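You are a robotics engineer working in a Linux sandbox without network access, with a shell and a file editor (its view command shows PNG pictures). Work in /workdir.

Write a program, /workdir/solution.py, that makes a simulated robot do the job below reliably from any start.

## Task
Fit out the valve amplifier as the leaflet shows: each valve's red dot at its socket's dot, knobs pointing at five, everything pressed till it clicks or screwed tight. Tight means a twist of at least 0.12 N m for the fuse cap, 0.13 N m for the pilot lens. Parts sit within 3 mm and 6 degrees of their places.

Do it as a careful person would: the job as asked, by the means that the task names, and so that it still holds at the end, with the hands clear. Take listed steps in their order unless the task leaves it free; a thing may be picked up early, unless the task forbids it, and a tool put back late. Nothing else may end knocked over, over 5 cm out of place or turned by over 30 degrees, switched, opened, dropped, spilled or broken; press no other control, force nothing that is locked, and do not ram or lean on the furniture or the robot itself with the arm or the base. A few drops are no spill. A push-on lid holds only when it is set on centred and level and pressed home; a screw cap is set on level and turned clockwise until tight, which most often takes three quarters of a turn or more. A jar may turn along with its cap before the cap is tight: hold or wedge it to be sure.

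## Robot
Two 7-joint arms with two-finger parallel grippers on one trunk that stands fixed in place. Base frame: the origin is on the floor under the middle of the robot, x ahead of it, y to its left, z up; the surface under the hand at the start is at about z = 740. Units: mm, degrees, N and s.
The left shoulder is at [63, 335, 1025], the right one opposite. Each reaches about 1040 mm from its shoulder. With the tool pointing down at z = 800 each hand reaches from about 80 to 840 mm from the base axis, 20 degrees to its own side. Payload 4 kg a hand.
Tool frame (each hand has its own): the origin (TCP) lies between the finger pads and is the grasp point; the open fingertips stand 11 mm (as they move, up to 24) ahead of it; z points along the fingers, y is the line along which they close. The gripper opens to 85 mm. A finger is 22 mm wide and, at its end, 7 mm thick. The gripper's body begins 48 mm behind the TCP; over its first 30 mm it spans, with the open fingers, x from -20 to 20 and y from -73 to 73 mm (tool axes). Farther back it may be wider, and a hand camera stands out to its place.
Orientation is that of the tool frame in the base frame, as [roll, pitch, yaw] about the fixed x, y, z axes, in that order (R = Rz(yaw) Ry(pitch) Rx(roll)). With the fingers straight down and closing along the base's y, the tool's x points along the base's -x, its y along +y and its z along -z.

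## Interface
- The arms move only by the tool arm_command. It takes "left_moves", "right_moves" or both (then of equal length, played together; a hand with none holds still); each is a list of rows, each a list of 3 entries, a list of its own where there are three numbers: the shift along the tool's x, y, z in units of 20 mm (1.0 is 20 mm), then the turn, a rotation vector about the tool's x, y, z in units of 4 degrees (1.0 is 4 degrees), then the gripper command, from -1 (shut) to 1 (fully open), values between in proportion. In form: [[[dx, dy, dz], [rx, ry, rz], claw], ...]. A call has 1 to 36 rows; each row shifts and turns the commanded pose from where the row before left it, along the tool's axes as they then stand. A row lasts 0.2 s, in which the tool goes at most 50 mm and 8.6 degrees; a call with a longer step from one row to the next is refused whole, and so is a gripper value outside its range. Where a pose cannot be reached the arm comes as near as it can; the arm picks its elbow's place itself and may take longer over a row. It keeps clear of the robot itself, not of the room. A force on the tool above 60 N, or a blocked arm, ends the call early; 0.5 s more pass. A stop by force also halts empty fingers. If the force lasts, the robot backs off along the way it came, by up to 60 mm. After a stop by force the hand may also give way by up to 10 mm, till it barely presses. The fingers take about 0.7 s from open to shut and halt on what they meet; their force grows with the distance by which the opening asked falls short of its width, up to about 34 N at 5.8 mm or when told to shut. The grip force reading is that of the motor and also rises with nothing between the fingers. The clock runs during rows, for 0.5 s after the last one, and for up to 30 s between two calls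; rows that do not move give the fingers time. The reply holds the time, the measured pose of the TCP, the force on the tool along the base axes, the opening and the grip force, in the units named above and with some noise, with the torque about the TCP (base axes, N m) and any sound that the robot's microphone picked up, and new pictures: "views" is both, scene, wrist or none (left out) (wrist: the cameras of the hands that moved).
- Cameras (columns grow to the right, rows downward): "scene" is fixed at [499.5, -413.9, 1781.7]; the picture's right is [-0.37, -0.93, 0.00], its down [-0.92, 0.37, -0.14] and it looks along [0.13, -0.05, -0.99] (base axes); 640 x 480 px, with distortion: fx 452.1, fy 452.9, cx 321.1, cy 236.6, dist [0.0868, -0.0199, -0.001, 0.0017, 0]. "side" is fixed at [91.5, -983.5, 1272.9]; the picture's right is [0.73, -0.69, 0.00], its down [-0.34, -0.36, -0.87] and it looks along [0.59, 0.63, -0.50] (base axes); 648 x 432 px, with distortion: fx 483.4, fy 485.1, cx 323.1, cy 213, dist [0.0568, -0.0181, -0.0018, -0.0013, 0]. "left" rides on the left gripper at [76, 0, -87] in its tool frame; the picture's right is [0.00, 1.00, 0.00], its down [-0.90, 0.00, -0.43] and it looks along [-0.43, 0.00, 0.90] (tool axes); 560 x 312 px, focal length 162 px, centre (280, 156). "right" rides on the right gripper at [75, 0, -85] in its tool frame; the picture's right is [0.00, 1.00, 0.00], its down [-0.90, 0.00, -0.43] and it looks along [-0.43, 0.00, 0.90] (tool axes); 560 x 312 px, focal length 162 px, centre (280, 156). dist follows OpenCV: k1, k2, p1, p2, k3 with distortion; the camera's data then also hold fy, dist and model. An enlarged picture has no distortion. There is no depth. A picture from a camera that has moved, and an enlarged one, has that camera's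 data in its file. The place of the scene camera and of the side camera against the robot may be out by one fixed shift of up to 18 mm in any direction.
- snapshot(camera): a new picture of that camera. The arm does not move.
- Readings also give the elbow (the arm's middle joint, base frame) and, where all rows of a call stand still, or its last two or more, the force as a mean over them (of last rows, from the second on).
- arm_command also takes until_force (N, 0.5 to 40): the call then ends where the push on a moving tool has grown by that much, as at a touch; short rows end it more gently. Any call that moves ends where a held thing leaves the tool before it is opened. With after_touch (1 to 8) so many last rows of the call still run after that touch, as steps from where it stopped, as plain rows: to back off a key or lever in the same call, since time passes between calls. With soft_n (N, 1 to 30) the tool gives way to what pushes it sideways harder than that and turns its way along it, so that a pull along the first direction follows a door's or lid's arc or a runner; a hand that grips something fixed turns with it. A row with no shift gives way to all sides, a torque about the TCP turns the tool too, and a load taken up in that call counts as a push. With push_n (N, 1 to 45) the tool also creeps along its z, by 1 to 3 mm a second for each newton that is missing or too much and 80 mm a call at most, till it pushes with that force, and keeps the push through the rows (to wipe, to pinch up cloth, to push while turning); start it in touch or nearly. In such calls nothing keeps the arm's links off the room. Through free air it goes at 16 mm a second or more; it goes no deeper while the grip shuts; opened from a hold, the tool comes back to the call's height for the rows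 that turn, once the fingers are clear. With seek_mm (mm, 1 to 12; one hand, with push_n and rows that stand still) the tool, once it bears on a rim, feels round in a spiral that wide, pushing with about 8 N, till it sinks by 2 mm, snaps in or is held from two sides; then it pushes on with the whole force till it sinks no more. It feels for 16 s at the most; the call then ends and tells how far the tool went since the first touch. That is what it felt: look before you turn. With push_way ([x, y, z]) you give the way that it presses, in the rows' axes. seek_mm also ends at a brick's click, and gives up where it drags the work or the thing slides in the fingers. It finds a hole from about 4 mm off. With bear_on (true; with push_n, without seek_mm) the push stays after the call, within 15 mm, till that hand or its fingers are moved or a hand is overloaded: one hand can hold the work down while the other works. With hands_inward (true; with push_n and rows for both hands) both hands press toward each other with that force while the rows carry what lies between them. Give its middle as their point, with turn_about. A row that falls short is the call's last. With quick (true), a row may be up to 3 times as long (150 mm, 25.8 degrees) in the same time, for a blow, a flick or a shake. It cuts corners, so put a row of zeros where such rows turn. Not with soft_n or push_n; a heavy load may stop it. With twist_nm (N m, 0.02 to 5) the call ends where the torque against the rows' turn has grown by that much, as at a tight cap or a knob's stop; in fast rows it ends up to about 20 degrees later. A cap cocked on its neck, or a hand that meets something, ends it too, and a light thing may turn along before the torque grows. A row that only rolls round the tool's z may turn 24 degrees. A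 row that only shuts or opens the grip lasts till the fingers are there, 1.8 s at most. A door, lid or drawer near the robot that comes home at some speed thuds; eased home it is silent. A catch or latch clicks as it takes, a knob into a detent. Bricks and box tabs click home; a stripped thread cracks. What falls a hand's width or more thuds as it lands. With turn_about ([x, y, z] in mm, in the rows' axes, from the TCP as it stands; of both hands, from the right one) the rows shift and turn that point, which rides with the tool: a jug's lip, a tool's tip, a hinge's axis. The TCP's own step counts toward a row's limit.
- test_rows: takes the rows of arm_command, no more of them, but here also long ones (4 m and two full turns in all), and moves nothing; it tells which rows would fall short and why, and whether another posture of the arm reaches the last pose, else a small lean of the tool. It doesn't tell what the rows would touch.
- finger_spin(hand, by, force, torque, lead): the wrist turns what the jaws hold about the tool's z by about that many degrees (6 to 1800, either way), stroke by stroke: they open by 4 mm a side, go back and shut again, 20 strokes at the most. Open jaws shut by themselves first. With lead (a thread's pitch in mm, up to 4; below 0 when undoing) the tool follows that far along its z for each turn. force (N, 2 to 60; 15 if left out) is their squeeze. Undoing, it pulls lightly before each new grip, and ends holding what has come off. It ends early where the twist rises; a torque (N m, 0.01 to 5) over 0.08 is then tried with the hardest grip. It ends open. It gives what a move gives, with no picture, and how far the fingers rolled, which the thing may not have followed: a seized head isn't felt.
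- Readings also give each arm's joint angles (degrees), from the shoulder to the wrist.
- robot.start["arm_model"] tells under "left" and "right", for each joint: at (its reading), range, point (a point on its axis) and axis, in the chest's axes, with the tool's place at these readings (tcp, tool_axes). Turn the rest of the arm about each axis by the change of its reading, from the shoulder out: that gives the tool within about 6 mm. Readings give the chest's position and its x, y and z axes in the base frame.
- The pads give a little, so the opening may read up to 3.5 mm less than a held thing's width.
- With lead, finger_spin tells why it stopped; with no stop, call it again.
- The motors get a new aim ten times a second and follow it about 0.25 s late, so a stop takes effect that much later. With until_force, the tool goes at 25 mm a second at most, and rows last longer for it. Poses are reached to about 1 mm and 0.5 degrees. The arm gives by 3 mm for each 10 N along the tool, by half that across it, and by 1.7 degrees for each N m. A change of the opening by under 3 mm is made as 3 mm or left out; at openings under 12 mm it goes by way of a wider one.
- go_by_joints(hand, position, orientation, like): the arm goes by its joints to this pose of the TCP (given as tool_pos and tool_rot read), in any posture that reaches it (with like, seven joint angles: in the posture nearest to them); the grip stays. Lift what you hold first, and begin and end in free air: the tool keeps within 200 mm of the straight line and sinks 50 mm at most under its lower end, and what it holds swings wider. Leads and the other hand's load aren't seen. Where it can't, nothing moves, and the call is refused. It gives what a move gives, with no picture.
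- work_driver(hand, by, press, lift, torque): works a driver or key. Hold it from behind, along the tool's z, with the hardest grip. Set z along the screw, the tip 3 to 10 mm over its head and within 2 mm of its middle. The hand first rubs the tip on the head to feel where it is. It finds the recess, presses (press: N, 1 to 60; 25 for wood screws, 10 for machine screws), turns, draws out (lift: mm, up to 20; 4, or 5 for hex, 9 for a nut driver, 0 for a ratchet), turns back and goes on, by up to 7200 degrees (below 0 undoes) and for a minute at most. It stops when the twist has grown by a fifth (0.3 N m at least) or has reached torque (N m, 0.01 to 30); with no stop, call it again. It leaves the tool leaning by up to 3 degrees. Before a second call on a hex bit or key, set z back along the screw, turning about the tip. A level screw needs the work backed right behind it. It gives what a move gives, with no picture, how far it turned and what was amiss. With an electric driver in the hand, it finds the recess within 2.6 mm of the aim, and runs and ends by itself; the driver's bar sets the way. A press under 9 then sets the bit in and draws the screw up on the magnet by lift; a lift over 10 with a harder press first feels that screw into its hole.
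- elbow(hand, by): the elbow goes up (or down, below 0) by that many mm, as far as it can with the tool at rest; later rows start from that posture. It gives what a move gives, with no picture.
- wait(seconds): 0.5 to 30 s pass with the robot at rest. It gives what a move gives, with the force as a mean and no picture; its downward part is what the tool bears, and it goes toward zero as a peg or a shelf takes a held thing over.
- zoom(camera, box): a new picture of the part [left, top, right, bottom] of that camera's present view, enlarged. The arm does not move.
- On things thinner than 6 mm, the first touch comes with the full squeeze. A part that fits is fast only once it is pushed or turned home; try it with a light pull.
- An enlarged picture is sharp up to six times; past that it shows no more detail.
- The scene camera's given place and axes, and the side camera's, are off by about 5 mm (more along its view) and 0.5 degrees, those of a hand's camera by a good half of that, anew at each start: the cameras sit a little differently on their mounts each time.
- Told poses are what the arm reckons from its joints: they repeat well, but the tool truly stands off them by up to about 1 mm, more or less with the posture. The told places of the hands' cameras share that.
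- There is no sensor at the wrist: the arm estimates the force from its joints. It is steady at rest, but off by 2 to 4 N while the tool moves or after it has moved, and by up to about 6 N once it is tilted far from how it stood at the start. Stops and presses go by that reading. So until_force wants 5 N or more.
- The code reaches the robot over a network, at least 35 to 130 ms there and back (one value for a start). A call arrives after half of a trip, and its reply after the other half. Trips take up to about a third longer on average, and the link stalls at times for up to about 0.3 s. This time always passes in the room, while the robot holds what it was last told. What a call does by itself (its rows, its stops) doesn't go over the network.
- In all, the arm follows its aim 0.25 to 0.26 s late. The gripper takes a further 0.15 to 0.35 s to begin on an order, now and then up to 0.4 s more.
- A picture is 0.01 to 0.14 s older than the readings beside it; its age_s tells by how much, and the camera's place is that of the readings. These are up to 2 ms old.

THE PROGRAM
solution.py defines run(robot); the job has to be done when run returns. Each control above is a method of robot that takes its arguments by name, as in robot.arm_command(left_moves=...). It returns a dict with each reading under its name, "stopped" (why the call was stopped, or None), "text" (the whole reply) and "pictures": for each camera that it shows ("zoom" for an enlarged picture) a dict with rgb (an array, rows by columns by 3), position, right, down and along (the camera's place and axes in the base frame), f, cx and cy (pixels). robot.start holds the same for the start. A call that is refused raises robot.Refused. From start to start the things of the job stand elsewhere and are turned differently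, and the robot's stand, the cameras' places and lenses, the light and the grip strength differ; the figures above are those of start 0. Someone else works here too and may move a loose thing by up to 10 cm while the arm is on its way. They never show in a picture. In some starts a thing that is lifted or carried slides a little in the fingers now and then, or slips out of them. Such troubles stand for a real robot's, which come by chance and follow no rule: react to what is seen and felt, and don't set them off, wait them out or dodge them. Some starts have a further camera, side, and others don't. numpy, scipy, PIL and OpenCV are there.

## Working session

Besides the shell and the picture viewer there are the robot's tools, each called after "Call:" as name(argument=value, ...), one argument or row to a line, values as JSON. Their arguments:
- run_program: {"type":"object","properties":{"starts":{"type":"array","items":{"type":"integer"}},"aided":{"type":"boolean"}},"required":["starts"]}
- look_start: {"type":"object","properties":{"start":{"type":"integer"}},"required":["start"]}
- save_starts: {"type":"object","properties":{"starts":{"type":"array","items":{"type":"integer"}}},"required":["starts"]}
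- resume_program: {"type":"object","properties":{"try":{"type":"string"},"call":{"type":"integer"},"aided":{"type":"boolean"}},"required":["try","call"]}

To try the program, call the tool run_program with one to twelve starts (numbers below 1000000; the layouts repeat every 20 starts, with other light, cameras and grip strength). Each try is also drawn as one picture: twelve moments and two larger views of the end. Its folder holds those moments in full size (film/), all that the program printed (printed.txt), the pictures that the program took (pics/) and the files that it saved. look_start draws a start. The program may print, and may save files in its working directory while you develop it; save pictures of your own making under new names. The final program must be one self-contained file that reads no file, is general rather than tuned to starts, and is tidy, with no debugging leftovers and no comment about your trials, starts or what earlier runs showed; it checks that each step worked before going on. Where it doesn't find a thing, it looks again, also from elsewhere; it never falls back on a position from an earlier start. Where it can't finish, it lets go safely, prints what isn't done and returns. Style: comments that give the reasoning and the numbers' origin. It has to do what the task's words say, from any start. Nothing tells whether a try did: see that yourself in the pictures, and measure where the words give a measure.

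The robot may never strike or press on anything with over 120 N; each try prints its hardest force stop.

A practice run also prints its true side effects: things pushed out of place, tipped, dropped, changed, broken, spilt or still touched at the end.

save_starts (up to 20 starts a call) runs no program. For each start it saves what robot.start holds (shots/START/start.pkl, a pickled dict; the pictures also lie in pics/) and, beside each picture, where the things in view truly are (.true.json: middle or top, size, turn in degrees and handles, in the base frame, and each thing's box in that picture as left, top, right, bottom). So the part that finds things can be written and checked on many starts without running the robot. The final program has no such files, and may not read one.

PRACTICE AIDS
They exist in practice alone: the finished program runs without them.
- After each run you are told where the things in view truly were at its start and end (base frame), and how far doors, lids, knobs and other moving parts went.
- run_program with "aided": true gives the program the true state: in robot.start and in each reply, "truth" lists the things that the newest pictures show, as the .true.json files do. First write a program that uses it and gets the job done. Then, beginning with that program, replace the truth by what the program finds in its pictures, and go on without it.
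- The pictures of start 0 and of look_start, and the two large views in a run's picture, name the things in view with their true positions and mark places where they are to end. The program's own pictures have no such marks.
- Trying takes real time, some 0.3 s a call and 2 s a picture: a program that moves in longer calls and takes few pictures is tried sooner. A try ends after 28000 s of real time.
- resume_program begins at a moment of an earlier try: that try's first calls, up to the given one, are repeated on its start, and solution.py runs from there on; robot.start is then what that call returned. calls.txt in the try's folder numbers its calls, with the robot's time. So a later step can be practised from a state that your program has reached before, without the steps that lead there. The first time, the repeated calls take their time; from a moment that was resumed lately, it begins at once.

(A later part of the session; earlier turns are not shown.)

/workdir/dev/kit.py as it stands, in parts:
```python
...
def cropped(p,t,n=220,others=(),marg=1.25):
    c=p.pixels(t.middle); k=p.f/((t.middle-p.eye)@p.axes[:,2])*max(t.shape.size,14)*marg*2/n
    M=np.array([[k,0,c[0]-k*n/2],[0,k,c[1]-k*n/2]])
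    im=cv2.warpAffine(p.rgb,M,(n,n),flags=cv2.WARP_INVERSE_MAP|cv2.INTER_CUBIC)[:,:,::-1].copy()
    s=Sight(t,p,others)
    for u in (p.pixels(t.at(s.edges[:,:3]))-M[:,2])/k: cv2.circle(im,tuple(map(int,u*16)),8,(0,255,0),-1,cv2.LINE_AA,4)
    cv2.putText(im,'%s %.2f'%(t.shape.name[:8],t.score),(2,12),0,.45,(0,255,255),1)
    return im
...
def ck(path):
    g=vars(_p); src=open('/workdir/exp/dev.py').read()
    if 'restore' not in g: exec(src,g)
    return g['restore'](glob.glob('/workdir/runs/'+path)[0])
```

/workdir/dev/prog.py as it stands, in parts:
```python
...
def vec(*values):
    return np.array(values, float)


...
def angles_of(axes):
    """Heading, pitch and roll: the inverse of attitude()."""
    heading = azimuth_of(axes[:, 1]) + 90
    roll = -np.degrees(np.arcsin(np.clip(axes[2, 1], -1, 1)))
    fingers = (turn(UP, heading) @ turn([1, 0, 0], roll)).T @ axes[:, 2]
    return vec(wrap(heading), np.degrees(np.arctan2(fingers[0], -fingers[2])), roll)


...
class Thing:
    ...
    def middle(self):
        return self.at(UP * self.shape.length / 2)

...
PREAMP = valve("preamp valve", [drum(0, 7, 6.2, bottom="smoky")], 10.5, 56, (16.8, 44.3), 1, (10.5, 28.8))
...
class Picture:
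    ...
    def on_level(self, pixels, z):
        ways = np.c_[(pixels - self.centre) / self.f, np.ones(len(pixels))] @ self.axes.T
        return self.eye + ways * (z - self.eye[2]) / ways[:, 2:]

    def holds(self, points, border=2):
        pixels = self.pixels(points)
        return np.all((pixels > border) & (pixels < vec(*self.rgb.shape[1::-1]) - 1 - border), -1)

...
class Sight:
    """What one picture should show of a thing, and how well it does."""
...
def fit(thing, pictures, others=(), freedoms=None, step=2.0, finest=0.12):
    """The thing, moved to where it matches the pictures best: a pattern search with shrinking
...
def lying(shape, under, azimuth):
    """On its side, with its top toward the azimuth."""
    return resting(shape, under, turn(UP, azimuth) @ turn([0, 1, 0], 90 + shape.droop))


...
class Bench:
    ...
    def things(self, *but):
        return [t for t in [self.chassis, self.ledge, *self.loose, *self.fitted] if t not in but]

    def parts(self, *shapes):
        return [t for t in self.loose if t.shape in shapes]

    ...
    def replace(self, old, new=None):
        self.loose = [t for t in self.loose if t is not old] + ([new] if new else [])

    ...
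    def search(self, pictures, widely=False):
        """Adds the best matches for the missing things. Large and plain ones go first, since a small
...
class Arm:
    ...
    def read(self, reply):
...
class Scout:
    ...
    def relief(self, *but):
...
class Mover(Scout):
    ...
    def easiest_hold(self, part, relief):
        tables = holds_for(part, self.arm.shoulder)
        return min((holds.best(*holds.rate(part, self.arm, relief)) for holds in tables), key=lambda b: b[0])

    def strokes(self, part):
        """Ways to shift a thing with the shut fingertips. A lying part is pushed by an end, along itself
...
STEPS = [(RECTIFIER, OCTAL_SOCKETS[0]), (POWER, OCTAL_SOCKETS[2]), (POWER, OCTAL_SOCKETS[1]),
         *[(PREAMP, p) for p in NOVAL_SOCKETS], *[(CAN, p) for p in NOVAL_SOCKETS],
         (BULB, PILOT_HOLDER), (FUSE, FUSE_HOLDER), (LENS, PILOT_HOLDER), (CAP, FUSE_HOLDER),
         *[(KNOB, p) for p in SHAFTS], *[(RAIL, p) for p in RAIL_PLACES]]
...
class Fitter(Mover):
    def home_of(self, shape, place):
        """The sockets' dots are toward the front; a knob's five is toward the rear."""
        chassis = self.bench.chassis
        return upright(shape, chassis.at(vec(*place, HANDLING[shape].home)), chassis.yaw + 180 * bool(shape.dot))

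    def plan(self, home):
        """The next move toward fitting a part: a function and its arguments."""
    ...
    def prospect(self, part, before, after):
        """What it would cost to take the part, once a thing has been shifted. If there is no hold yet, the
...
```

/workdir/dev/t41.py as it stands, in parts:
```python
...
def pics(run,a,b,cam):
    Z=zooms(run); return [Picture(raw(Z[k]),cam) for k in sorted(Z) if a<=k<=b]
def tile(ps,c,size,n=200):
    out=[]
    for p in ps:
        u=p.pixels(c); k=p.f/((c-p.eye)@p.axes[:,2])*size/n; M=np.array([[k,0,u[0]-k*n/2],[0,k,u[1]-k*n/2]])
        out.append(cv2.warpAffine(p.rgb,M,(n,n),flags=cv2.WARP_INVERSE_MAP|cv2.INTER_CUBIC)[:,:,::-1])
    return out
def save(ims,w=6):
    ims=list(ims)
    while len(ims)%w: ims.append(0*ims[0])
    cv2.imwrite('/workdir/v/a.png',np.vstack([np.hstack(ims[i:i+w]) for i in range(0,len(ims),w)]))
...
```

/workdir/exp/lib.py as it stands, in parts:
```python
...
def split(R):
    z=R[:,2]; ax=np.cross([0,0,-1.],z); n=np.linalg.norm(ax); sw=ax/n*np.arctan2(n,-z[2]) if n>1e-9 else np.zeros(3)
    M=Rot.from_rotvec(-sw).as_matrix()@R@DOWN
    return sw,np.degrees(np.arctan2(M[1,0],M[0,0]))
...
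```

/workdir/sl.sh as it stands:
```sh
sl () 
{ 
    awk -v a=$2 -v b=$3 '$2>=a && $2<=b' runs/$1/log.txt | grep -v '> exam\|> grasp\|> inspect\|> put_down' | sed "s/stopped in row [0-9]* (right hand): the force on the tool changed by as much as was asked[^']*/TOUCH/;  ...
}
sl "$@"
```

```bash
cd /workdir && for r in runs/071_start*; do echo "$(basename $r): $(awk '/> install pilot lens/{f=1} /> install knob/{f=0} f' $r/log.txt | grep -E "until_force': 6|seek_mm|< inspect|finger" | sed -E "s/.*until_force': 6.0\} (\[[^]]*\]).*/T\1/; s/.*seek_mm': ([0-9])\} (\[[^]]*\]).*/SEEK\1\2/; s/.*inspect [a-z]+ [a-z]+ (\[[^]]*\]).*/I\1/; s/.*rolled: ([0-9]+).*/R\1/" | tr -s ' ' | tr '\n' ' ' | cut -c1-330)"; done
```

```text
071_start297: T[ 677.9 -390.3 839. ] SEEK2[ 677.9 -389.8 833.9] I[ 678.2 -390.2 811.1] R692 I[ 678.2 -389.9 811.1] T[ 728.2 -389.9 832.2] I[ 728.1 -390.3 807. ] R720 I[ 728.1 -390.2 807. ] 
071_start298: T[ 677.9 -390.2 834.5] I[ 678.3 -390. 811.3] R692 I[ 678. -390. 811.3] T[ 728.6 -390.7 836. ] SEEK2[ 728.3 -389.8 831.7] I[ 728.2 -390.1 807.3] R682 I[ 727.8 -390.2 807.3] 
071_start299: T[ 677.7 -389.5 833.2] I[ 676.7 -389.7 810.8] R682 I[ 676.6 -389.8 810.8] T[ 727. -389.5 831.4] I[ 726.6 -389.8 806.8] R721 I[ 726.6 -389.7 806.8] 
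071_start300: T[ 678.8 -391.4 838.5] SEEK2[ 678.9 -391.1 833.6] I[ 678.2 -391.3 810.7] R692 I[ 678. -390.8 810.7] T[ 729.3 -391.4 835. ] SEEK2[ 729.3 -390.7 831.4] I[ 728.1 -391.1 806.6] R682 I[ 728.1 -391.2 806.6] 
071_start301: 
071_start302: T[ 678.9 -390. 834. ] I[ 678.9 -390. 811.6] R682 I[ 678.9 -389.8 811.6] T[ 728.5 -390.1 832.7] I[ 728.7 -390.2 807.6] R680 I[ 728.7 -390.1 807.6] 
071_start303: T[ 678.2 -390.6 839. ] SEEK2[ 677.6 -390.1 833.8] I[ 677.9 -389.7 810.9] R692 I[ 678. -389.5 810.9] T[ 728. -390.1 832.4] I[ 727.9 -389.7 806.9] R682 I[ 728.1 -389.9 806.9] 
071_start304: T[ 678.6 -389.9 833.5] I[ 678.9 -389.6 810.6] R692 I[ 678.9 -389.6 810.6] T[ 728. -389.9 835.5] SEEK2[ 729.2 -390. 831.7] I[ 729. -389.7 806.6] R682 I[ 728.9 -389.7 806.6] 
071_start305: T[ 675.1 -388.6 839.3] SEEK2[ 675.8 -389.4 834.1] I[ 676.1 -389.4 812.2] R682 I[ 676. -389.2 812.2] T[ 727.5 -388.7 837.2] SEEK2[ 725.8 -389.6 832.6] I[ 726. -389.1 808.2] R682 I[ 725.9 -389.1 808.2] 
071_start306: T[ 677.3 -389.8 833.9] I[ 678. -389.7 810.9] R692 I[ 678. -389.9 810.9] T[ 728.1 -389.8 832. ] I[ 727.8 -390. 806.8] R682 I[ 727.8 -390. 806.8] 
071_start307: 
071_start316: T[ 678.8 -389.8 834. ] I[ 678.4 -389.5 811.1] R682 I[ 678.4 -389.7 811.1] T[ 728.5 -389.7 832. ] I[ 728.4 -389.7 807.1] R721 I[ 728.3 -389.7 807.1] 
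```

```bash
cd /workdir && ./sl.sh 071_start301 606 680 | grep -v elbow | cut -c1-200; echo; ./sl.sh 071_start307 320 395 | grep -v elbow| cut -c1-220; echo; grep -E "nudge|make_room" runs/067_start287/log.txt runs/062_start267/log.txt | cut -c1-260
```

```text
606 {until_force: 8} [732.3 -573.4 865.] F [-3.3 0.3 0.4] w 20.3 []
607 {until_force: 6.0} [731.4 -574.2 853.5] F [-1.8 -1.7 0.7] w 20.3 [TOUCH]
608 {push_n: 22, soft_n: 2} [730.8 -574.1 847.3] F [-4.4 0.1 21.6] w 20.3 [heard: snap]
614 < inspect preamp [733.5 -573.3 823.7] yaw179.6
614 < install True
614 > fit_part shield can [733.3 -469.4 826.8] yaw0.1
614 > install shield can [573.4 -338.5 768.8] yaw0.0 s0.86 ([0. 0. 59.9], A[0. 0. 0.], 29, 49.00) shield can [733.3 -469.4 826.8] yaw0.1
620 < examine shield can [571.3 -340.7 768.8] yaw0.0 s0.91
620 ! grasp the shield can is no longer where it was
620 ! install the shield can is no longer where it was
620 > recover the shield can is no longer where it was
620 > look_again (shield can [573.4 -338.5 768.8] yaw0.0 s0.86)
622 STOCK missing {shield can: 1}
649 STOCK missing {shield can: 1}

322 {until_force: 8} [734.2 -521.9 865.2] F [0.2 0.5 0.8] w 20.0 []
323 {until_force: 6.0} [734.6 -521.9 853.2] F [-0.1 1.9 1.] w 20.0 [TOUCH]
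324 {push_n: 22, soft_n: 2} [734.7 -522. 846.8] F [-2. 1.7 21.] w 20.0 [heard: snap]
330 < inspect preamp [734.2 -522.2 823.2] yaw-179.2
330 < install True
330 > fit_part preamp [734. -574. 823.2] yaw-180.0
330 > make_room (preamp [725. -296.2 751.2] L-176 s0.55) (inf, <bound method trace.<locals>.mk.<locals>.g of <<run_path>.Fitter object at 0x7f996d5b4ad0>>, preamp [725. -296.2 751.2] L-176 s
330 < make_room (<bound method trace.<locals>.mk.<locals>.g of <<run_path>.Fitter object at 0x7f996d5b4ad0>>, rack [644.8 -214.3 751.3] yaw0.0 s1.59, (1.44, rack [644.8 -182.3 751.3] yaw0.0,
330 > nudge rack [644.8 -214.3 751.3] yaw0.0 s1.59 (1.44, rack [644.8 -182.3 751.3] yaw0.0, [644.8 -285.3 768.7], A[90. 0. 0.], [0. 36. 0.], False)
334 {until_force: 6.0} [645. -285. 767.8] F [1. 0.7 0.3] w 0.0 []
335 {until_force: 12} [644.5 -248.7 768.] F [0.4 -0.5 -0.9] w 0.0 []
337 > look_again (valve rack [644.8 -182.3 751.3] yaw0.0)
339 STOCK missing {}
339 > make_room (preamp [725. -296.2 751.2] L-176 s0.55) (inf, <bound method trace.<locals>.mk.<locals>.g of <<run_path>.Fitter object at 0x7f996d5b4ad0>>, preamp [725. -296.2 751.2] L-176 s
339 ! make_room the fingers cant get at the preamp
339 > recover the fingers cant get at the preamp
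339 > look_again ()
365 STOCK missing {}
365 > make_room (preamp [725. -296.2 751.2] L-176 s0.55) (inf, <bound method trace.<locals>.mk.<locals>.g of <<run_path>.Fitter object at 0x7f996d5b4ad0>>, preamp [725. -296.2 751.2] L-176 s
365 ! make_room the fingers cant get at the preamp
365 > recover the fingers cant get at the preamp
365 > look_again ()
391 STOCK missing {}
391 > make_room (preamp [725. -296.2 751.2] L-176 s0.55) (inf, <bound method trace.<locals>.mk.<locals>.g of <<run_path>.Fitter object at 0x7f996d5b4ad0>>, preamp [725. -296.2 751.2] L-176 s
391 ! make_room the fingers cant get at the preamp
391 > recover the fingers cant get at the preamp
391 > look_again ()

runs/062_start267/log.txt: 545 533 > make_room (pilot bulb [ 689.8 -515.5  805.9] yaw0.0 s0.99) (5.15, <bound method trace.<locals>.mk.<locals>.g of <<run_path>.Fitter object at 0x7f2dfd3b4ad0>>, pilot bulb [ 689.8 -515.5  805.9] yaw0.0 s0.99, ([-2.4 -1.4 38.5
runs/062_start267/log.txt: 545 533 < make_room (<bound method trace.<locals>.mk.<locals>.g of <<run_path>.Fitter object at 0x7f2dfd3b4ad0>>, pilot bulb [ 689.8 -515.5  805.9] yaw0.0 s0.99, ([-2.4 -1.4 38.5], A[30.  8.  0.], 10.50, 30.50))
```

```bash
cd /workdir && grep -E "shield can|nudge|STOCK" runs/071_start301/log.txt | cut -c1-150 | head -60; ./sl.sh 071_start301 540 600 | grep -v elbow | cut -c1-220
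```

```text
 141  71 > examine shield can [ 577.7 -352.4  755.3] L-51 s1.56
 150  78 < examine shield can [ 577.6 -352.   755.3] L-52 s1.37
 150  78 > examine shield can [ 493.3 -375.2  755.3] L113 s1.51
 157  84 < examine shield can [ 493.4 -375.3  755.3] L112 s1.37
 157  84 > examine shield can [ 474.5 -611.7  755.3] L8 s1.35
 165  93 < examine shield can [ 473.8 -611.7  755.3] L8 s1.22
 245 132 STOCK missing {}
 349 190 STOCK missing {'shield can': 1}
 375 220 STOCK missing {'shield can': 1}
 377 220 > examine shield can [ 656.  -131.   768.8] yaw0.0 s0.00
 392 230 > examine shield can [617.  -95.6 768.8] yaw0.0 s0.00
 428 271 STOCK missing {'shield can': 1}
 431 271 > examine shield can [ 770.6 -309.2  768.8] yaw0.0 s0.00
 446 286 > examine shield can [ 655.9 -131.   768.8] yaw0.0 s0.00
 467 298 > examine shield can [ 712.6 -309.2  768.8] yaw0.0 s0.00
 478 307 > examine shield can [619.  -96.  768.8] yaw0.0 s0.00
 801 545 > nudge preamp valve [ 707.6 -247.8  751.6] L-88 s1.17 (7.83, preamp valve [ 712.6 -127.9  751.6] L-92 s0.00, [ 711.1 -285.7  771.9], A[177.6
 816 556 > examine shield can [ 586.9 -321.1  768.8] yaw0.0 s0.69
 819 559 < examine shield can [ 573.4 -338.5  768.8] yaw0.0 s0.86
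 825 567 STOCK missing {}
 878 614 > fit_part shield can [ 733.3 -469.4  826.8] yaw0.1 s0.00
 882 614 > install shield can [ 573.4 -338.5  768.8] yaw0.0 s0.86 ([ 0.   0.  59.9], A[0. 0. 0.], 29, 49.00) shield can [ 733.3 -469.4  826.8] yaw0.1 
 882 614 > grasp shield can [ 573.4 -338.5  768.8] yaw0.0 s0.86 ([ 0.   0.  59.9], A[0. 0. 0.], 29, 49.00)
 885 618 > examine shield can [ 573.4 -338.5  768.8] yaw0.0 s0.86
 886 620 < examine shield can [ 571.3 -340.7  768.8] yaw0.0 s0.91
 886 620 ! grasp the shield can is no longer where it was
 886 620 ! install the shield can is no longer where it was
 886 620 > recover the shield can is no longer where it was
 886 620 > look_again (shield can [ 573.4 -338.5  768.8] yaw0.0 s0.86)
 890 622 STOCK missing {'shield can': 1}
 912 649 STOCK missing {'shield can': 1}
 915 649 > examine shield can [ 576.9 -268.8  768.8] yaw0.0 s0.00
 931 658 > examine shield can [ 557.3 -131.9  768.8] yaw0.0 s0.00
 942 667 > examine shield can [ 656.  -131.   768.8] yaw0.0 s0.00
 952 676 > examine shield can [617.5 -95.2 768.8] yaw0.0 s0.00
 985 715 STOCK missing {'shield can': 1}
 988 715 > examine shield can [ 761.1 -309.1  768.8] yaw0.0 s0.00
1005 729 > examine shield can [ 558.1 -131.6  768.8] yaw0.0 s0.00
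1016 738 > examine shield can [ 656.  -131.   768.8] yaw0.0 s0.00
1027 747 > examine shield can [619.  -96.  768.8] yaw0.0 s0.00
1040 756 > restage shield can [ 493.4 -375.3  755.3] L112 s1.37 ([-14.1   0.   38.3], A[ 0. 62.  0.], 29.00, 49.00)
1040 756 > grasp shield can [ 493.4 -375.3  755.3] L112 s1.37 ([-14.1   0.   38.3], A[ 0. 62.  0.], 29.00, 49.00)
1044 760 > examine shield can [ 493.4 -375.3  755.3] L112 s1.37
1051 767 < examine shield can [ 493.6 -375.3  755.3] L112 s1.36
1068 781 > examine shield can [ 444.5 -569.8  768.8] yaw-150.0 s0.00
1073 787 < examine shield can [ 445.  -568.9  768.8] yaw-150.0 s1.25
1075 787 > install shield can [ 445.  -568.9  768.8] yaw-150.0 s1.25 ([ 0.   0.  53.9], A[120.   0.   0.], 29, 49.00) shield can [ 733.3 -469.4  826.8
1075 787 > grasp shield can [ 445.  -568.9  768.8] yaw-150.0 s1.25 ([ 0.   0.  53.9], A[120.   0.   0.], 29, 49.00)
1094 801 > inspect shield can [ 733.3 -469.4  826.8] yaw0.1 s0.00
1095 803 < inspect shield can [ 732.6 -469.4  826.8] yaw0.1 s0.00
1095 803 > fit_part shield can [ 733.4 -521.4  826.8] yaw0.1 s0.00
1096 803 > restage shield can [ 577.6 -352.   755.3] L-52 s1.37 ([-15.    0.   36.3], A[ 0. 70.  0.], 29.00, 41.00)
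1096 803 > grasp shield can [ 577.6 -352.   755.3] L-52 s1.37 ([-15.    0.   36.3], A[ 0. 70.  0.], 29.00, 41.00)
1111 817 > examine shield can [ 444.5 -569.8  768.8] yaw75.0 s0.00
1113 821 < examine shield can [ 444.3 -568.8  768.8] yaw75.0 s1.28
1114 821 > install shield can [ 444.3 -568.8  768.8] yaw75.0 s1.28 ([ 0.   0.  53.9], A[-105.    0.    0.], 29, 49.00) shield can [ 733.4 -521.4  826.
1114 821 > grasp shield can [ 444.3 -568.8  768.8] yaw75.0 s1.28 ([ 0.   0.  53.9], A[-105.    0.    0.], 29, 49.00)
1143 837 > inspect shield can [ 733.4 -521.4  826.8] yaw0.1 s0.00
1144 839 < inspect shield can [ 732.8 -521.2  826.8] yaw0.1 s0.00
1144 839 > fit_part shield can [ 733.5 -573.4  826.8] yaw0.1 s0.00
545 < inspect preamp [733.3 -521.4 823.7] yaw179.9
545 < install True
545 > fit_part preamp [733.5 -573.4 823.7] yaw-179.9
545 > make_room (preamp [707.6 -247.8 751.6] L-88 s1.17) (inf, <bound method trace.<locals>.mk.<locals>.g of <<run_path>.Fitter object at 0x7f7db93b8ad0>>, preamp [707.6 -247.8 751.6] L-88 s
545 < make_room (<bound method trace.<locals>.mk.<locals>.g of <<run_path>.Fitter object at 0x7f7db93b8ad0>>, preamp [707.6 -247.8 751.6] L-88 s1.17, (7.83, preamp [712.6 -127.9 751.6] L-92,
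545 > nudge preamp [707.6 -247.8 751.6] L-88 s1.17 (7.83, preamp [712.6 -127.9 751.6] L-92, [711.1 -285.7 771.9], A[177.6 -12. 24.], [5.2 123.9 0.], False)
550 {until_force: 6.0} [711.2 -285.4 771.5] F [-3.7 0.9 0.] w 0.0 []
551 {until_force: 12} [715.6 -162.5 771.9] F [-4.3 0.1 -0.5] w 0.0 []
553 > look_again (preamp [712.6 -127.9 751.6] L-92)
559 < examine shield can [573.4 -338.5 768.8] yaw0.0 s0.86
567 < examine preamp [709.9 -128.2 751.6] L-86 s1.21
567 STOCK missing {}
567 > restage preamp [709.9 -128.2 751.6] L-86 s1.21 ([-21.7 -5.8 33.8], A[15. 70. 0.], 21.00, 28.00)
577 < examine preamp [710. -128.2 751.6] L-86 s1.20
581 {until_force: 8} [704.2 -135.2 773.6] F [-3.5 -1.6 1.1] w 27.6 []
588 {until_force: 5} [438.3 -592.2 774.4] F [-4.1 -1.4 -1.] w 20.7 [TOUCH]
598 < examine preamp [443.6 -567.9 768.7] yaw172.7 s0.73
598 > install preamp [443.6 -567.9 768.7] yaw172.7 s0.73 ([1.9 0.8 52.2], A[-157.5 8. 0.], 21, 41.00) preamp [733.5 -573.4 823.7] yaw-179.9
```

View /workdir/runs/071_start301/film.png

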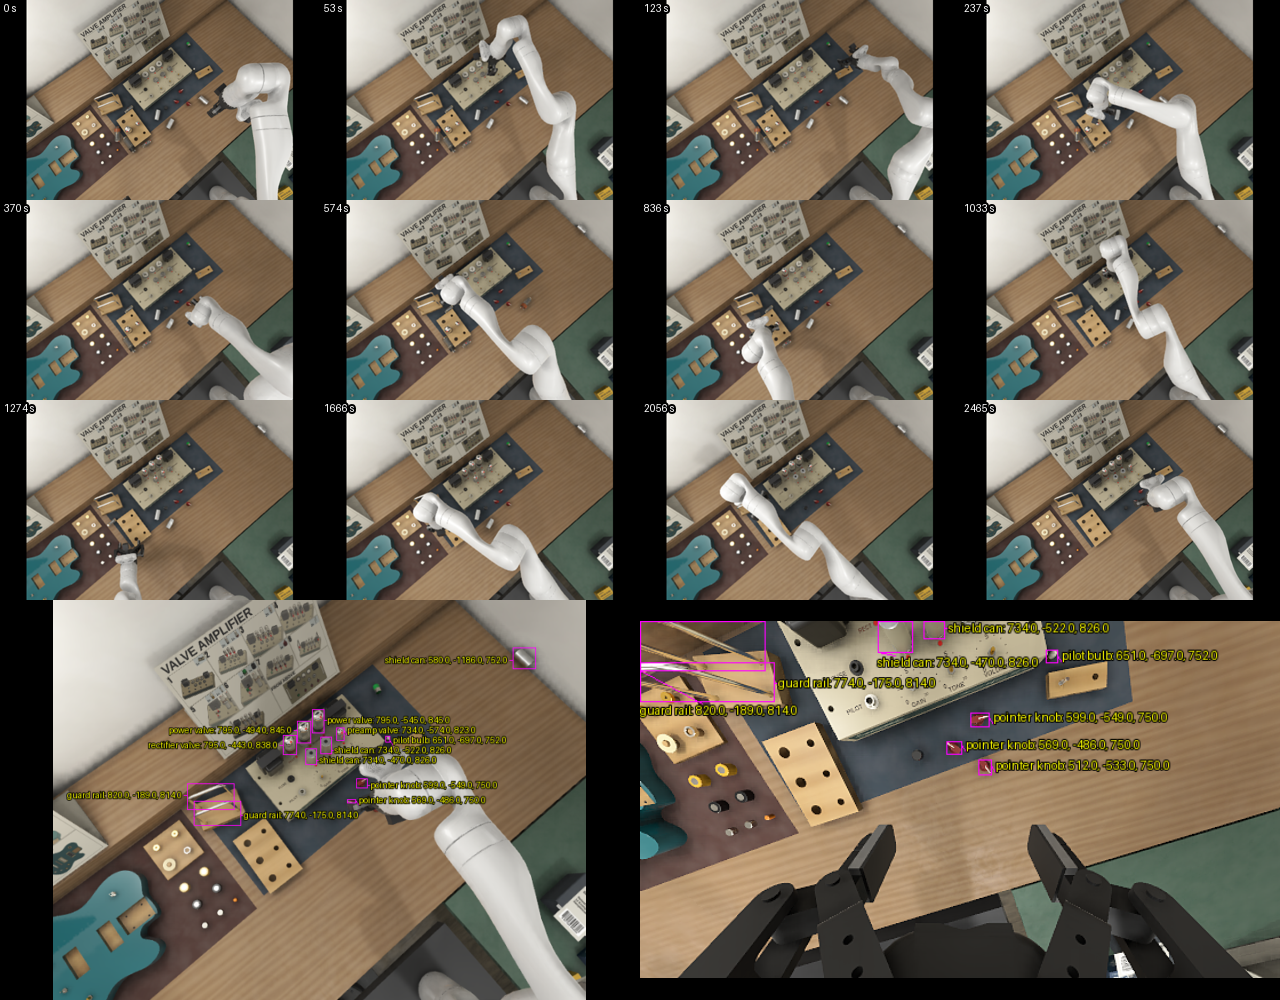

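```bash
cd /workdir && ./sl.sh 071_start301 148 192 | grep -v elbow | cut -c1-200; python - <<'E'
import glob,re,collections
C=collections.Counter(); 
for f in sorted(glob.glob('/workdir/runs/0[567]*_start*/log.txt')):
    L=open(f).read().split('\n'); last=None
    for i,l in enumerate(L):
        m=re.search(r'> (restage|install) (\w+ ?\w*) \[[^\]]*\] (\S+).*?(A\[[^\]]*\])',l)
        if m: last=m
        if '> put_down' in l and last:
            j=i
            while j<len(L)-1 and not re.search('[<!] put_down',L[j]) and '> fit_part' not in L[j] and '> install' not in L[j] and '> restage' not in L[j]: j+=1
            bad='did not stay' in L[j]
            k=(last[2],last[1],'L' if last[3][0]=='L' else 'S'); C[k+(bad,)]+=1
            if bad: print(f.split('/')[-2],L[i].split()[1],k,last[4])
for k in sorted(C): print(k,C[k])
E
```

```text
154 < examine rectifier [440.4 -548.9 783.7] yaw-43.0 s0.84
154 > install rectifier [440.4 -548.9 783.7] yaw-43.0 s0.84 ([1.5 -3.5 75.2], A[-67.5 -16. 0.], 29, 49.00) rectifier [794.3 -442.3 839.] yaw-179.9
159 {until_force: 8} [438.9 -552.2 815.8] F [-2.1 0.3 -0.8] w 49.2 []
163 {until_force: 8} [793.8 -439.4 895.] F [-1.5 -0.9 -1.2] w 27.2 [TOUCH]
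163 ! install the rectifier touches too early, so it has slid in the fingers
163 > recover the rectifier touches too early, so it has slid in the fingers
166 {until_force: 5} [443.9 -541.4 828.] F [-3.1 -2.1 0.5] w 27.2 [TOUCH]
174 ! put_down the rectifier did not stay where it was put
174 > look_again (rectifier [444.4 -544.8 783.7] yaw165.0)
190 < examine rectifier [451.2 -610.1 757.3] L-80 s0.67
190 STOCK missing {shield can: 1}
052_start226 172 ('power valve', 'restage', 'L') A[ 0. 62.  0.]
055_start234 158 ('power valve', 'restage', 'L') A[ 0. 62.  0.]
055_start234 217 ('power valve', 'restage', 'L') A[ 0. 62.  0.]
058_start252 181 ('rectifier valve', 'restage', 'L') A[ 0. 70.  0.]
058_start254 212 ('power valve', 'restage', 'L') A[ 0. 80.  0.]
060_start257 229 ('power valve', 'restage', 'L') A[ 0. 62.  0.]
060_start258 211 ('power valve', 'restage', 'L') A[ 0. 80.  0.]
060_start258 435 ('power valve', 'restage', 'L') A[ 0. 62.  0.]
060_start260 177 ('power valve', 'restage', 'L') A[ 0. 62.  0.]
060_start261 201 ('power valve', 'restage', 'L') A[-30.  90.   0.]
062_start268 196 ('power valve', 'restage', 'L') A[ 0. 62.  0.]
062_start268 302 ('power valve', 'restage', 'L') A[-15.  80.  -0.]
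062_start270 164 ('power valve', 'restage', 'L') A[ 0. 62.  0.]
062_start270 301 ('power valve', 'install', 'S') A[-67.5 -34.    0. ]
062_start272 150 ('rectifier valve', 'restage', 'L') A[ 0. 62.  0.]
062_start273 261 ('power valve', 'restage', 'L') A[ 0. 70.  0.]
065_start277 187 ('power valve', 'restage', 'L') A[ 0. 62.  0.]
065_start277 300 ('power valve', 'restage', 'L') A[ 0. 80.  0.]
065_start278 209 ('power valve', 'restage', 'L') A[ 0. 80.  0.]
065_start279 898 ('guard rail', 'install', 'S') A[ 0. 18. -8.]
067_start289 218 ('power valve', 'restage', 'L') A[-15.  70.  -0.]
067_start293 278 ('power valve', 'restage', 'L') A[ 0. 80.  0.]
067_start296 957 ('guard rail', 'install', 'S') A[ 0. 26. -8.]
071_start298 249 ('power valve', 'restage', 'L') A[ 0. 80.  0.]
071_start301 163 ('rectifier valve', 'install', 'S') A[-67.5 -16.    0. ]
('fuse', 'restage', 'L', False) 5
('fuse', 'restage', 'S', False) 2
('fuse cap', 'restage', 'L', False) 8
('fuse cap', 'restage', 'S', False) 12
('guard rail', 'install', 'S', True) 2
('knob', 'install', 'S', False) 3
('knob', 'restage', 'L', False) 5
('pilot bulb', 'restage', 'L', False) 15
('pilot bulb', 'restage', 'S', False) 3
('pilot lens', 'restage', 'L', False) 110
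('power valve', 'install', 'S', True) 1
('power valve', 'restage', 'L', False) 131
('power valve', 'restage', 'L', True) 19
('preamp valve', 'restage', 'L', False) 186
('rectifier valve', 'install', 'S', True) 1
('rectifier valve', 'restage', 'L', False) 68
('rectifier valve', 'restage', 'L', True) 2
('shield can', 'install', 'S', False) 3
('shield can', 'restage', 'L', False) 258
```

```bash
cd /workdir && grep -n "examine preamp" runs/071_start307/log.txt | head -12 | cut -c1-120; cd dev; cat > t74.py <<'E'
from t41 import *
run='071_start307'
J=ck(run+'/ck_330.pkl'); cam=J.arm.camera; B=J.bench
part=B.parts(PREAMP)[0]; print(part.middle)
P=[p for p in pics(run,1,140,cam) if p.holds(part.middle) and p.f>400 and np.linalg.norm((p.on_level(p.centre[None],751)[0]-part.middle))<40]
print(len(P),[p.eye for p in P])
ims=tile(P,vec(718,-297,751),110,400)
ims+=[cropped(p,part,400,marg=1.7) for p in P]
save(ims,len(P))
for az in (5,185):
    t=fit(lying(PREAMP,vec(714,-297,B.level),az),P,B.things(part,B.ledge),step=1); print(az,t.middle,t.score,[fit(t,[p],B.things(part,B.ledge),step=.5).score for p in P])
    B2=J.relief(part); print(J.easiest_hold(t,B2)[0])
E
python t74.py
```

```text
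32: 203 110 > examine preamp valve [ 645.1 -245.1  782.2] yaw0.0 s0.94
34: 209 116 < examine preamp valve [ 644.9 -245.2  782.2] yaw-134.6 s0.83
35: 209 116 > examine preamp valve [ 693.9 -295.5  751.2] L15 s0.85
38: 231 124 > examine preamp valve [ 597.4 -326.3  751.2] L165 s0.71
39: 240 129 < examine preamp valve [ 592.7 -321.4  751.2] L-19 s1.12
53: 295 166 > examine preamp valve [ 724.8 -292.5  751.2] L146 s0.66
54: 302 171 < examine preamp valve [ 725.  -296.2  751.2] L-176 s0.55
123: 447 307 > examine preamp valve [ 445.  -570.1  768.2] yaw75.0 s0.00
124: 452 314 < examine preamp valve [ 444.7 -568.8  768.2] yaw-130.5 s0.80
[ 725.  -296.2  751.2]
0 []Traceback (most recent call last):
  File "/workdir/dev/t74.py", line 9, in <module>
    save(ims,len(P))
    ~~~~^^^^^^^^^^^^
  File "/workdir/dev/t41.py", line 12, in save
    while len(ims)%w: ims.append(0*ims[0])
          ~~~~~~~~^~
ZeroDivisionError: integer modulo by zero
```

View /workdir/v/a.png

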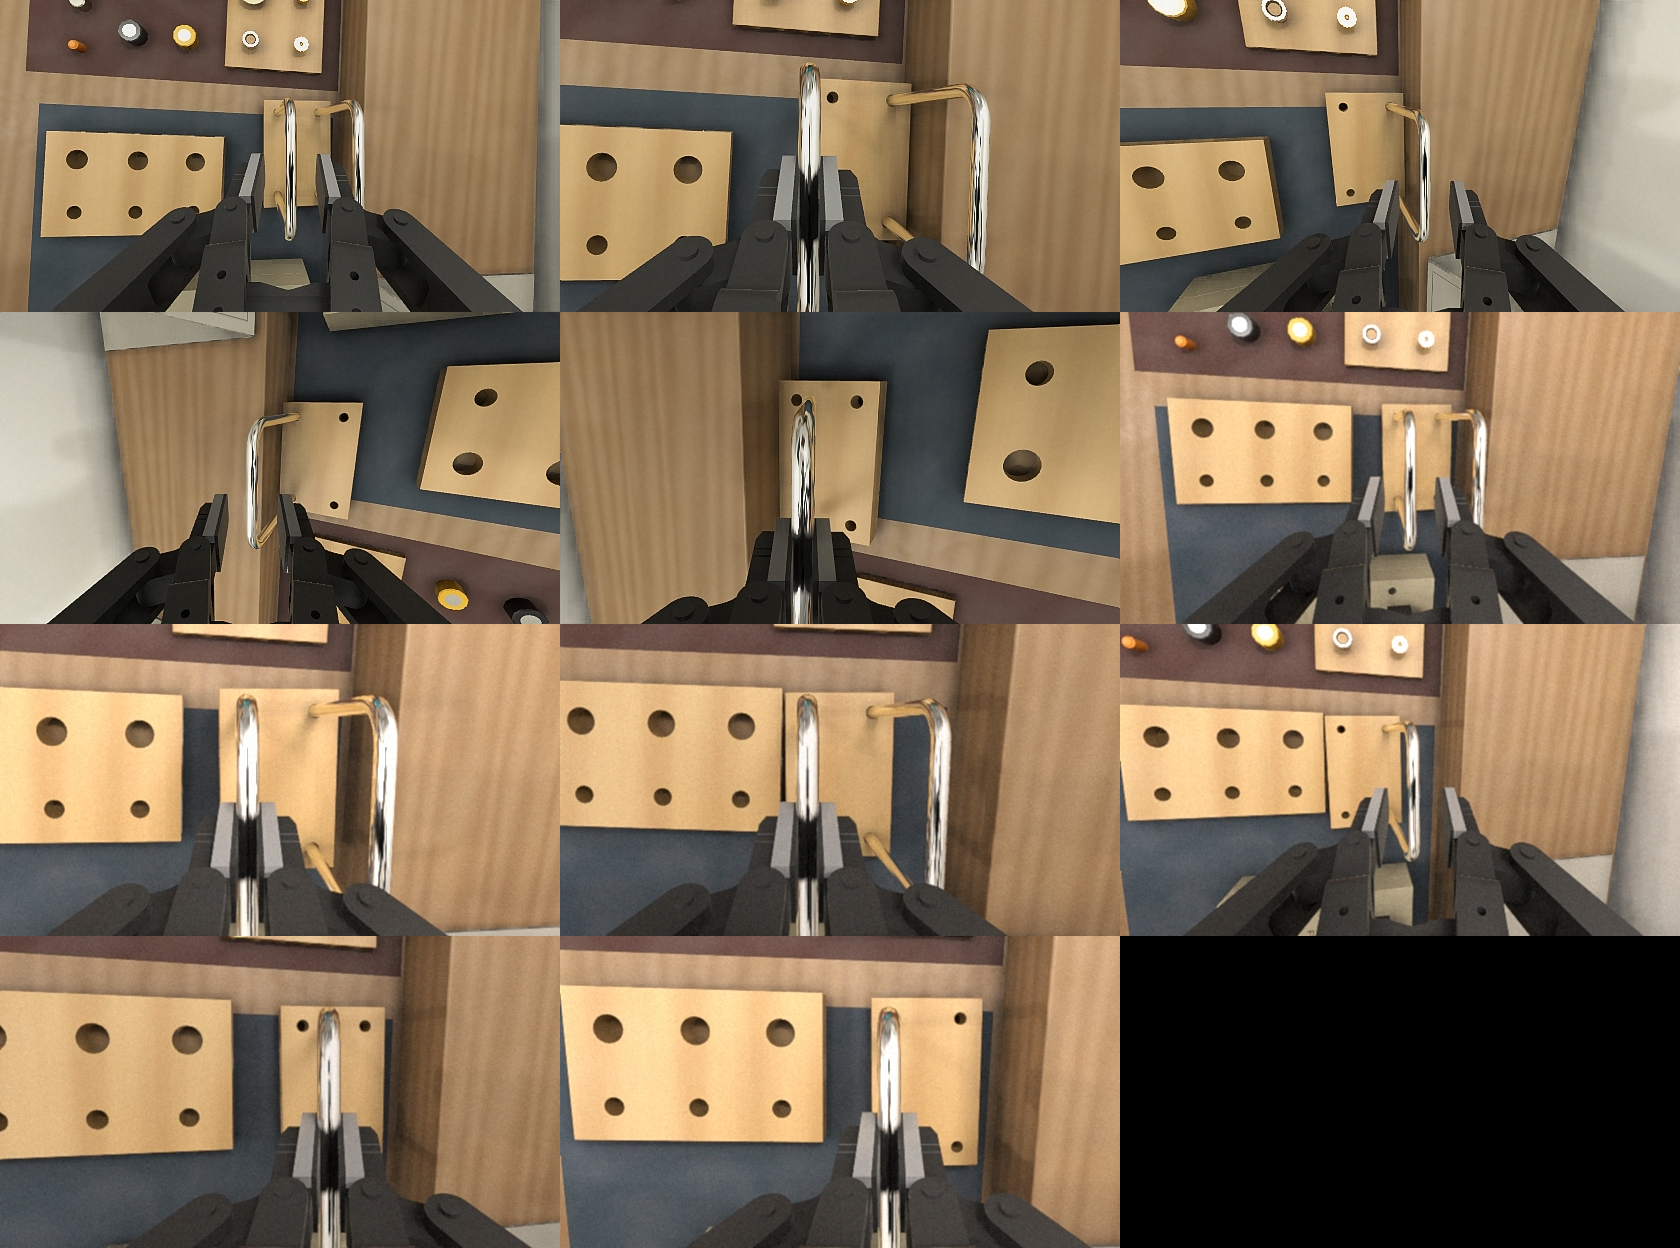

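```bash
cd /workdir && sed -n 35,56p runs/071_start307/log.txt | cut -c1-120; cd dev; cat > t74.py <<'E'
from t41 import *
run='071_start307'
J=ck(run+'/ck_330.pkl'); cam=J.arm.camera; B=J.bench
part=B.parts(PREAMP)[0]; print(part.middle)
P1=pics(run,117,124,cam); P2=pics(run,167,171,cam); P=P1+P2
print(len(P1),len(P2),[p.eye for p in P])
ims=tile(P,vec(718,-297,751),110,400)
ims+=[cropped(p,part,400,marg=1.7) for p in P]
save(ims,len(P))
O=B.things(part,B.ledge)
for PP in (P1,P2):
  for az in (5,185):
    t=fit(lying(PREAMP,vec(714,-297,B.level),az),PP,O,step=1); print(az,t.middle,t.score,[(round(fit(t,[p],O,step=.5).score,2),round(Sight(t,p,O).share,2)) for p in PP])
    B2=J.relief(part); print(J.easiest_hold(t,B2)[0])
E
python t74.py
```

```text
 209 116 > examine preamp valve [ 693.9 -295.5  751.2] L15 s0.85
 211 118       elbow {'hand': 'right', 'by': 300} [ 649.8 -270.8  845. ] F [-0.6  0.8 -1.2] w 85.2 ['right hand out of r
 215 122       elbow {'hand': 'right', 'by': 300} [ 657.5 -136.7  821.5] F [ 0.3  1.2 -0.2] w 85.2 ['right hand out of r
 231 124 > examine preamp valve [ 597.4 -326.3  751.2] L165 s0.71
 240 129 < examine preamp valve [ 592.7 -321.4  751.2] L-19 s1.12
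 240 129 > examine fuse cap [ 611.7 -502.1  750.6] yaw0.0 s1.44
 244 131 < examine fuse cap [ 610.9 -502.2  750.6] yaw0.0 s1.39
 244 131 > examine pilot bulb [ 720.  -790.5  752.8] yaw0.0 s1.56
 246 133       elbow {'hand': 'right', 'by': 300} [ 668.7 -790.6  852. ] F [-0.5  1.  -0.6] w 85.2 ['right hand out of r
 247 134 < examine pilot bulb [ 720.2 -790.9  752.8] yaw0.0 s1.34
 247 134 > examine fuse [ 587.3 -731.4  760.3] yaw0.0 s1.21
 250 136 < examine fuse [ 587.5 -731.8  760.3] yaw0.0 s1.59
 258 136 STOCK missing {'preamp valve': 1}
 258 136 > look_again () (preamp valve)
 267 144       elbow {'hand': 'right', 'by': 300} [ 378.8 -140.2  996.8] F [ 0.6  2.  -1.4] w 85.2 ['right hand out of r
 270 147       elbow {'hand': 'right', 'by': 300} [ 548.7 -139.8  998. ] F [ 0.1  0.8 -0.6] w 85.2 ['right hand out of r
 271 148 > untwist
 275 150       go_by_ {'hand': 'right', 'position': [510.132, -479.876, 1124.7], 'orientation': [180.0, -9.9999999999999
 295 166 > examine preamp valve [ 724.8 -292.5  751.2] L146 s0.66
 302 171 < examine preamp valve [ 725.  -296.2  751.2] L-176 s0.55
 303 171 STOCK missing {}
 303 171 > fit_part rectifier valve [ 794.9 -443.   838.5] yaw-180.0 s0.00
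[ 725.  -296.2  751.2]
2 2 [array([ 694. , -295.8,  939.1]), array([ 650.6, -133.8,  929. ]), array([ 726. , -293.9,  939. ]), array([ 587.6, -318. ,  899.7])]
5 [ 713.1 -296.   751.2] 0.9689953115183984 [(np.float64(1.03), np.float64(1.0)), (np.float64(1.06), np.float64(1.0))]
inf
185 [ 718.4 -294.4  751.2] 0.7313595779885473 [(np.float64(0.73), np.float64(0.99)), (np.float64(0.87), np.float64(1.0))]
inf
5 [ 713.1 -297.4  751.2] 0.8433998415202327 [(np.float64(0.97), np.float64(1.0)), (np.float64(0.74), np.float64(1.0))]
inf
185 [ 715.6 -297.1  751.2] 0.36995168759380914 [(np.float64(0.85), np.float64(1.0)), (np.float64(0.38), np.float64(1.0))]
inf
```

View /workdir/v/a.png

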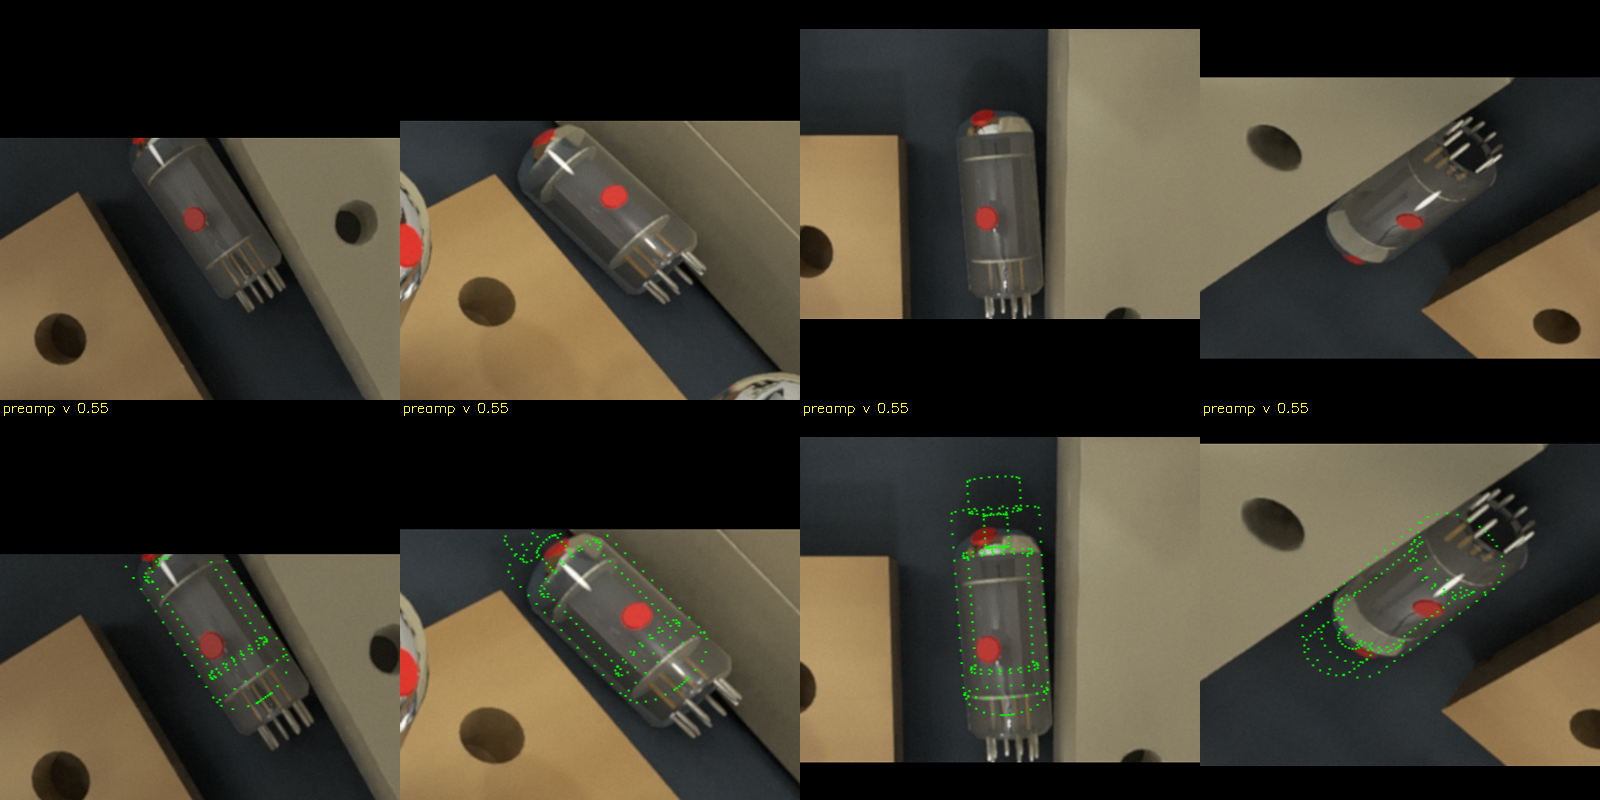

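```bash
cd /workdir/dev; cat t19.py | head -40; cat > t75.py <<'E'
from t41 import *
run='071_start307'
for c in ('ck_330','ck_339'):
    J=ck(run+'/%s.pkl'%c); cam=J.arm.camera; B=J.bench
    part=B.parts(PREAMP)[0]
    true=lying(PREAMP,vec(713.3,-297,B.level),4); true.checked=True; B.replace(part,true)
    t=time.time(); S=sorted(J.strokes(true),key=lambda s:s.cost); print(c,len(S),time.time()-t)
    for s in S: print('  ',round(s.cost,1),s.after.middle,s.start,angles_of(s.axes),s.rolled,round(J.prospect(true,true,s.after),1))
    try:
        m=J.plan(J.home_of(*STEPS[5])); print(m[0].__name__,m[1].shape.name,m[2][:2])
    except Trouble as e: print(e)
    print([(t.shape.name,t.middle) for t in B.loose if t.middle[1]>-400])
E
python t75.py; grep -E "examine preamp" ../runs/067_start287/log.txt ../runs/062_start267/log.txt | cut -c1-130 | grep "<"
```

```text
from kit import *
# dry run of the planner with the real travel / look
class Dry(Fitter):
    note=''
    def look_again(s,*a): pass
    def approach(s,part,p,a,o): s.rise(); s.arm.grip(o); s.travel(p,a)
    def grasp(s,part,hold):
        s.arm.next_width=hold.width; Fitter.grasp(s,part,hold)
    def let_go(s,o): s.note+=' A%s o%.0f'%(angles_of(s.arm.aim[1]).round(),o); Fitter.let_go(s,o)
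    def examine(s,p):
        s.arm.opening=85; s.close_look(p); way=azimuth_of(p.axes[:,2])
        s.note+=' at%s'%p.middle[:2].round()
        if not p.standing:
            if p.shape.dot: s.close_look(p,way+vec(90,-90,45,-45,135,-135))
            if p.shape is CAN:
                for e in (0,180):
                    s.close_look(p,[way+e]); eye=s.arm.aim[0]+s.arm.aim[1]@s.arm.eye; c=unit(eye-p.middle)@level(way+e)
                    if c<0.45: print('   steep lid view',p.middle,c)
            return lying(p.shape,vec(*p.middle[:2],s.bench.level),azimuth_of(p.axes[:,2]))
        if p.shape.dot:
            p=p.moved(0,turn(UP,np.random.uniform(0,360))) if s.was_lying else p
            s.close_look(p,p.yaw+vec(0,20,-20,180,40,-40,150,-150))
        return p
    def insert(s,p,a,h): s.arm.go(p,a)
    def set_right(s,h):
        s.arm.opening=85; s.close_look(h)
        if h.shape.dot: s.close_look(h,h.yaw+vec(0,15,-15))
    def nudge(s,part,st): s.shifted.add(part.shape); s.travel(st.start+31*UP,st.axes); s.bench.replace(part,st.after); shove(s.bench,part,st); s.note+=' c%.1f %s %s rolled=%s'%(st[0],st[4].round(),angles_of(st[3]).round(),st[5])
def shove(B,part,st):
    d=st.after.middle-part.middle; L=np.linalg.norm(d); u=d/L
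    for o in B.parts(*KIT):
        v=o.middle-part.middle
        if o is not st.after and not o.standing and np.linalg.norm(v-u*(v@u))<18 and 0<v@u<L+56: B.replace(o,o.moved(u*(L+56-v@u)))
class DryArm(Arm):
    next_width=0
    def follow(s,poses,step=40,**o):
        s.aim=poses[-1]; s.position,s.axes=s.aim; s.width=s.opening or s.next_width; return True
    def traverse(s,p): s.follow(p)
    def rest(s,*a): pass
    def grip(s,o): s.opening=o; s.width=o or s.next_width
ck_330 0 1.1105921268463135
nudge valve rack (np.float64(1.44), <prog.Thing object at 0x7f5e4e0e8dd0>)
[('valve rack', array([ 644.8, -214.3,  751.3])), ('rail stand', array([ 811.8, -175.5,  750.3])), ('guard rail', array([ 835.5, -173.6,  814.3])), ('guard rail', array([ 788. , -179.1,  814.3])), ('shield can', array([ 577.7, -395.9,  754.8])), ('shield can', array([ 492.7, -336.6,  754.8])), ('shield can', array([ 374.6, -248.4,  754.8])), ('preamp valve', array([ 713.3, -297. ,  751.2]))]
ck_339 0 0.845073938369751
the fingers can't get at the preamp valve
[('rail stand', array([ 811.8, -175.5,  750.3])), ('guard rail', array([ 835.5, -173.6,  814.3])), ('guard rail', array([ 788. , -179.1,  814.3])), ('shield can', array([ 577.7, -395.9,  754.8])), ('shield can', array([ 492.7, -336.6,  754.8])), ('shield can', array([ 374.6, -248.4,  754.8])), ('valve rack', array([ 644.1, -183.6,  751.3])), ('preamp valve', array([ 713.3, -297. ,  751.2]))]
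../runs/067_start287/log.txt: 440 111 < examine preamp valve [ 643.2 -244.3  781.7] yaw-134.7 s0.84
../runs/067_start287/log.txt: 472 116 < examine preamp valve [ 591.5 -320.4  750.6] L-23 s1.01
../runs/067_start287/log.txt: 491 122 < examine preamp valve [ 711.9 -295.1  750.6] L5 s1.01
../runs/067_start287/log.txt: 775 272 < examine preamp valve [ 444.3 -567.3  767.7] yaw-128.6 s0.76
../runs/067_start287/log.txt: 814 304 < examine preamp valve [ 421.5 -569.5  750.6] L-137 s1.05
../runs/067_start287/log.txt: 834 313 < examine preamp valve [ 421.5 -569.7  750.6] L-137 s1.08
../runs/067_start287/log.txt: 856 335 < examine preamp valve [ 443.6 -568.1  767.7] yaw-130.5 s0.80
../runs/062_start267/log.txt: 147 113 < examine preamp valve [ 592.4 -321.4  750.7] L-21 s1.11
../runs/062_start267/log.txt: 151 119 < examine preamp valve [ 644.6 -245.3  781.8] yaw-134.8 s0.81
../runs/062_start267/log.txt: 156 126 < examine preamp valve [ 718.  -295.8  750.7] L-174 s0.81
../runs/062_start267/log.txt: 314 281 < examine preamp valve [ 444.1 -569.1  767.8] yaw-124.1 s0.74
../runs/062_start267/log.txt: 343 314 < examine preamp valve [ 420.6 -571.2  750.7] L-106 s1.10
../runs/062_start267/log.txt: 350 323 < examine preamp valve [ 420.3 -571.1  750.7] L-108 s1.06
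../runs/062_start267/log.txt: 367 344 < examine preamp valve [ 444.3 -569.3  767.8] yaw-125.2 s0.75
```

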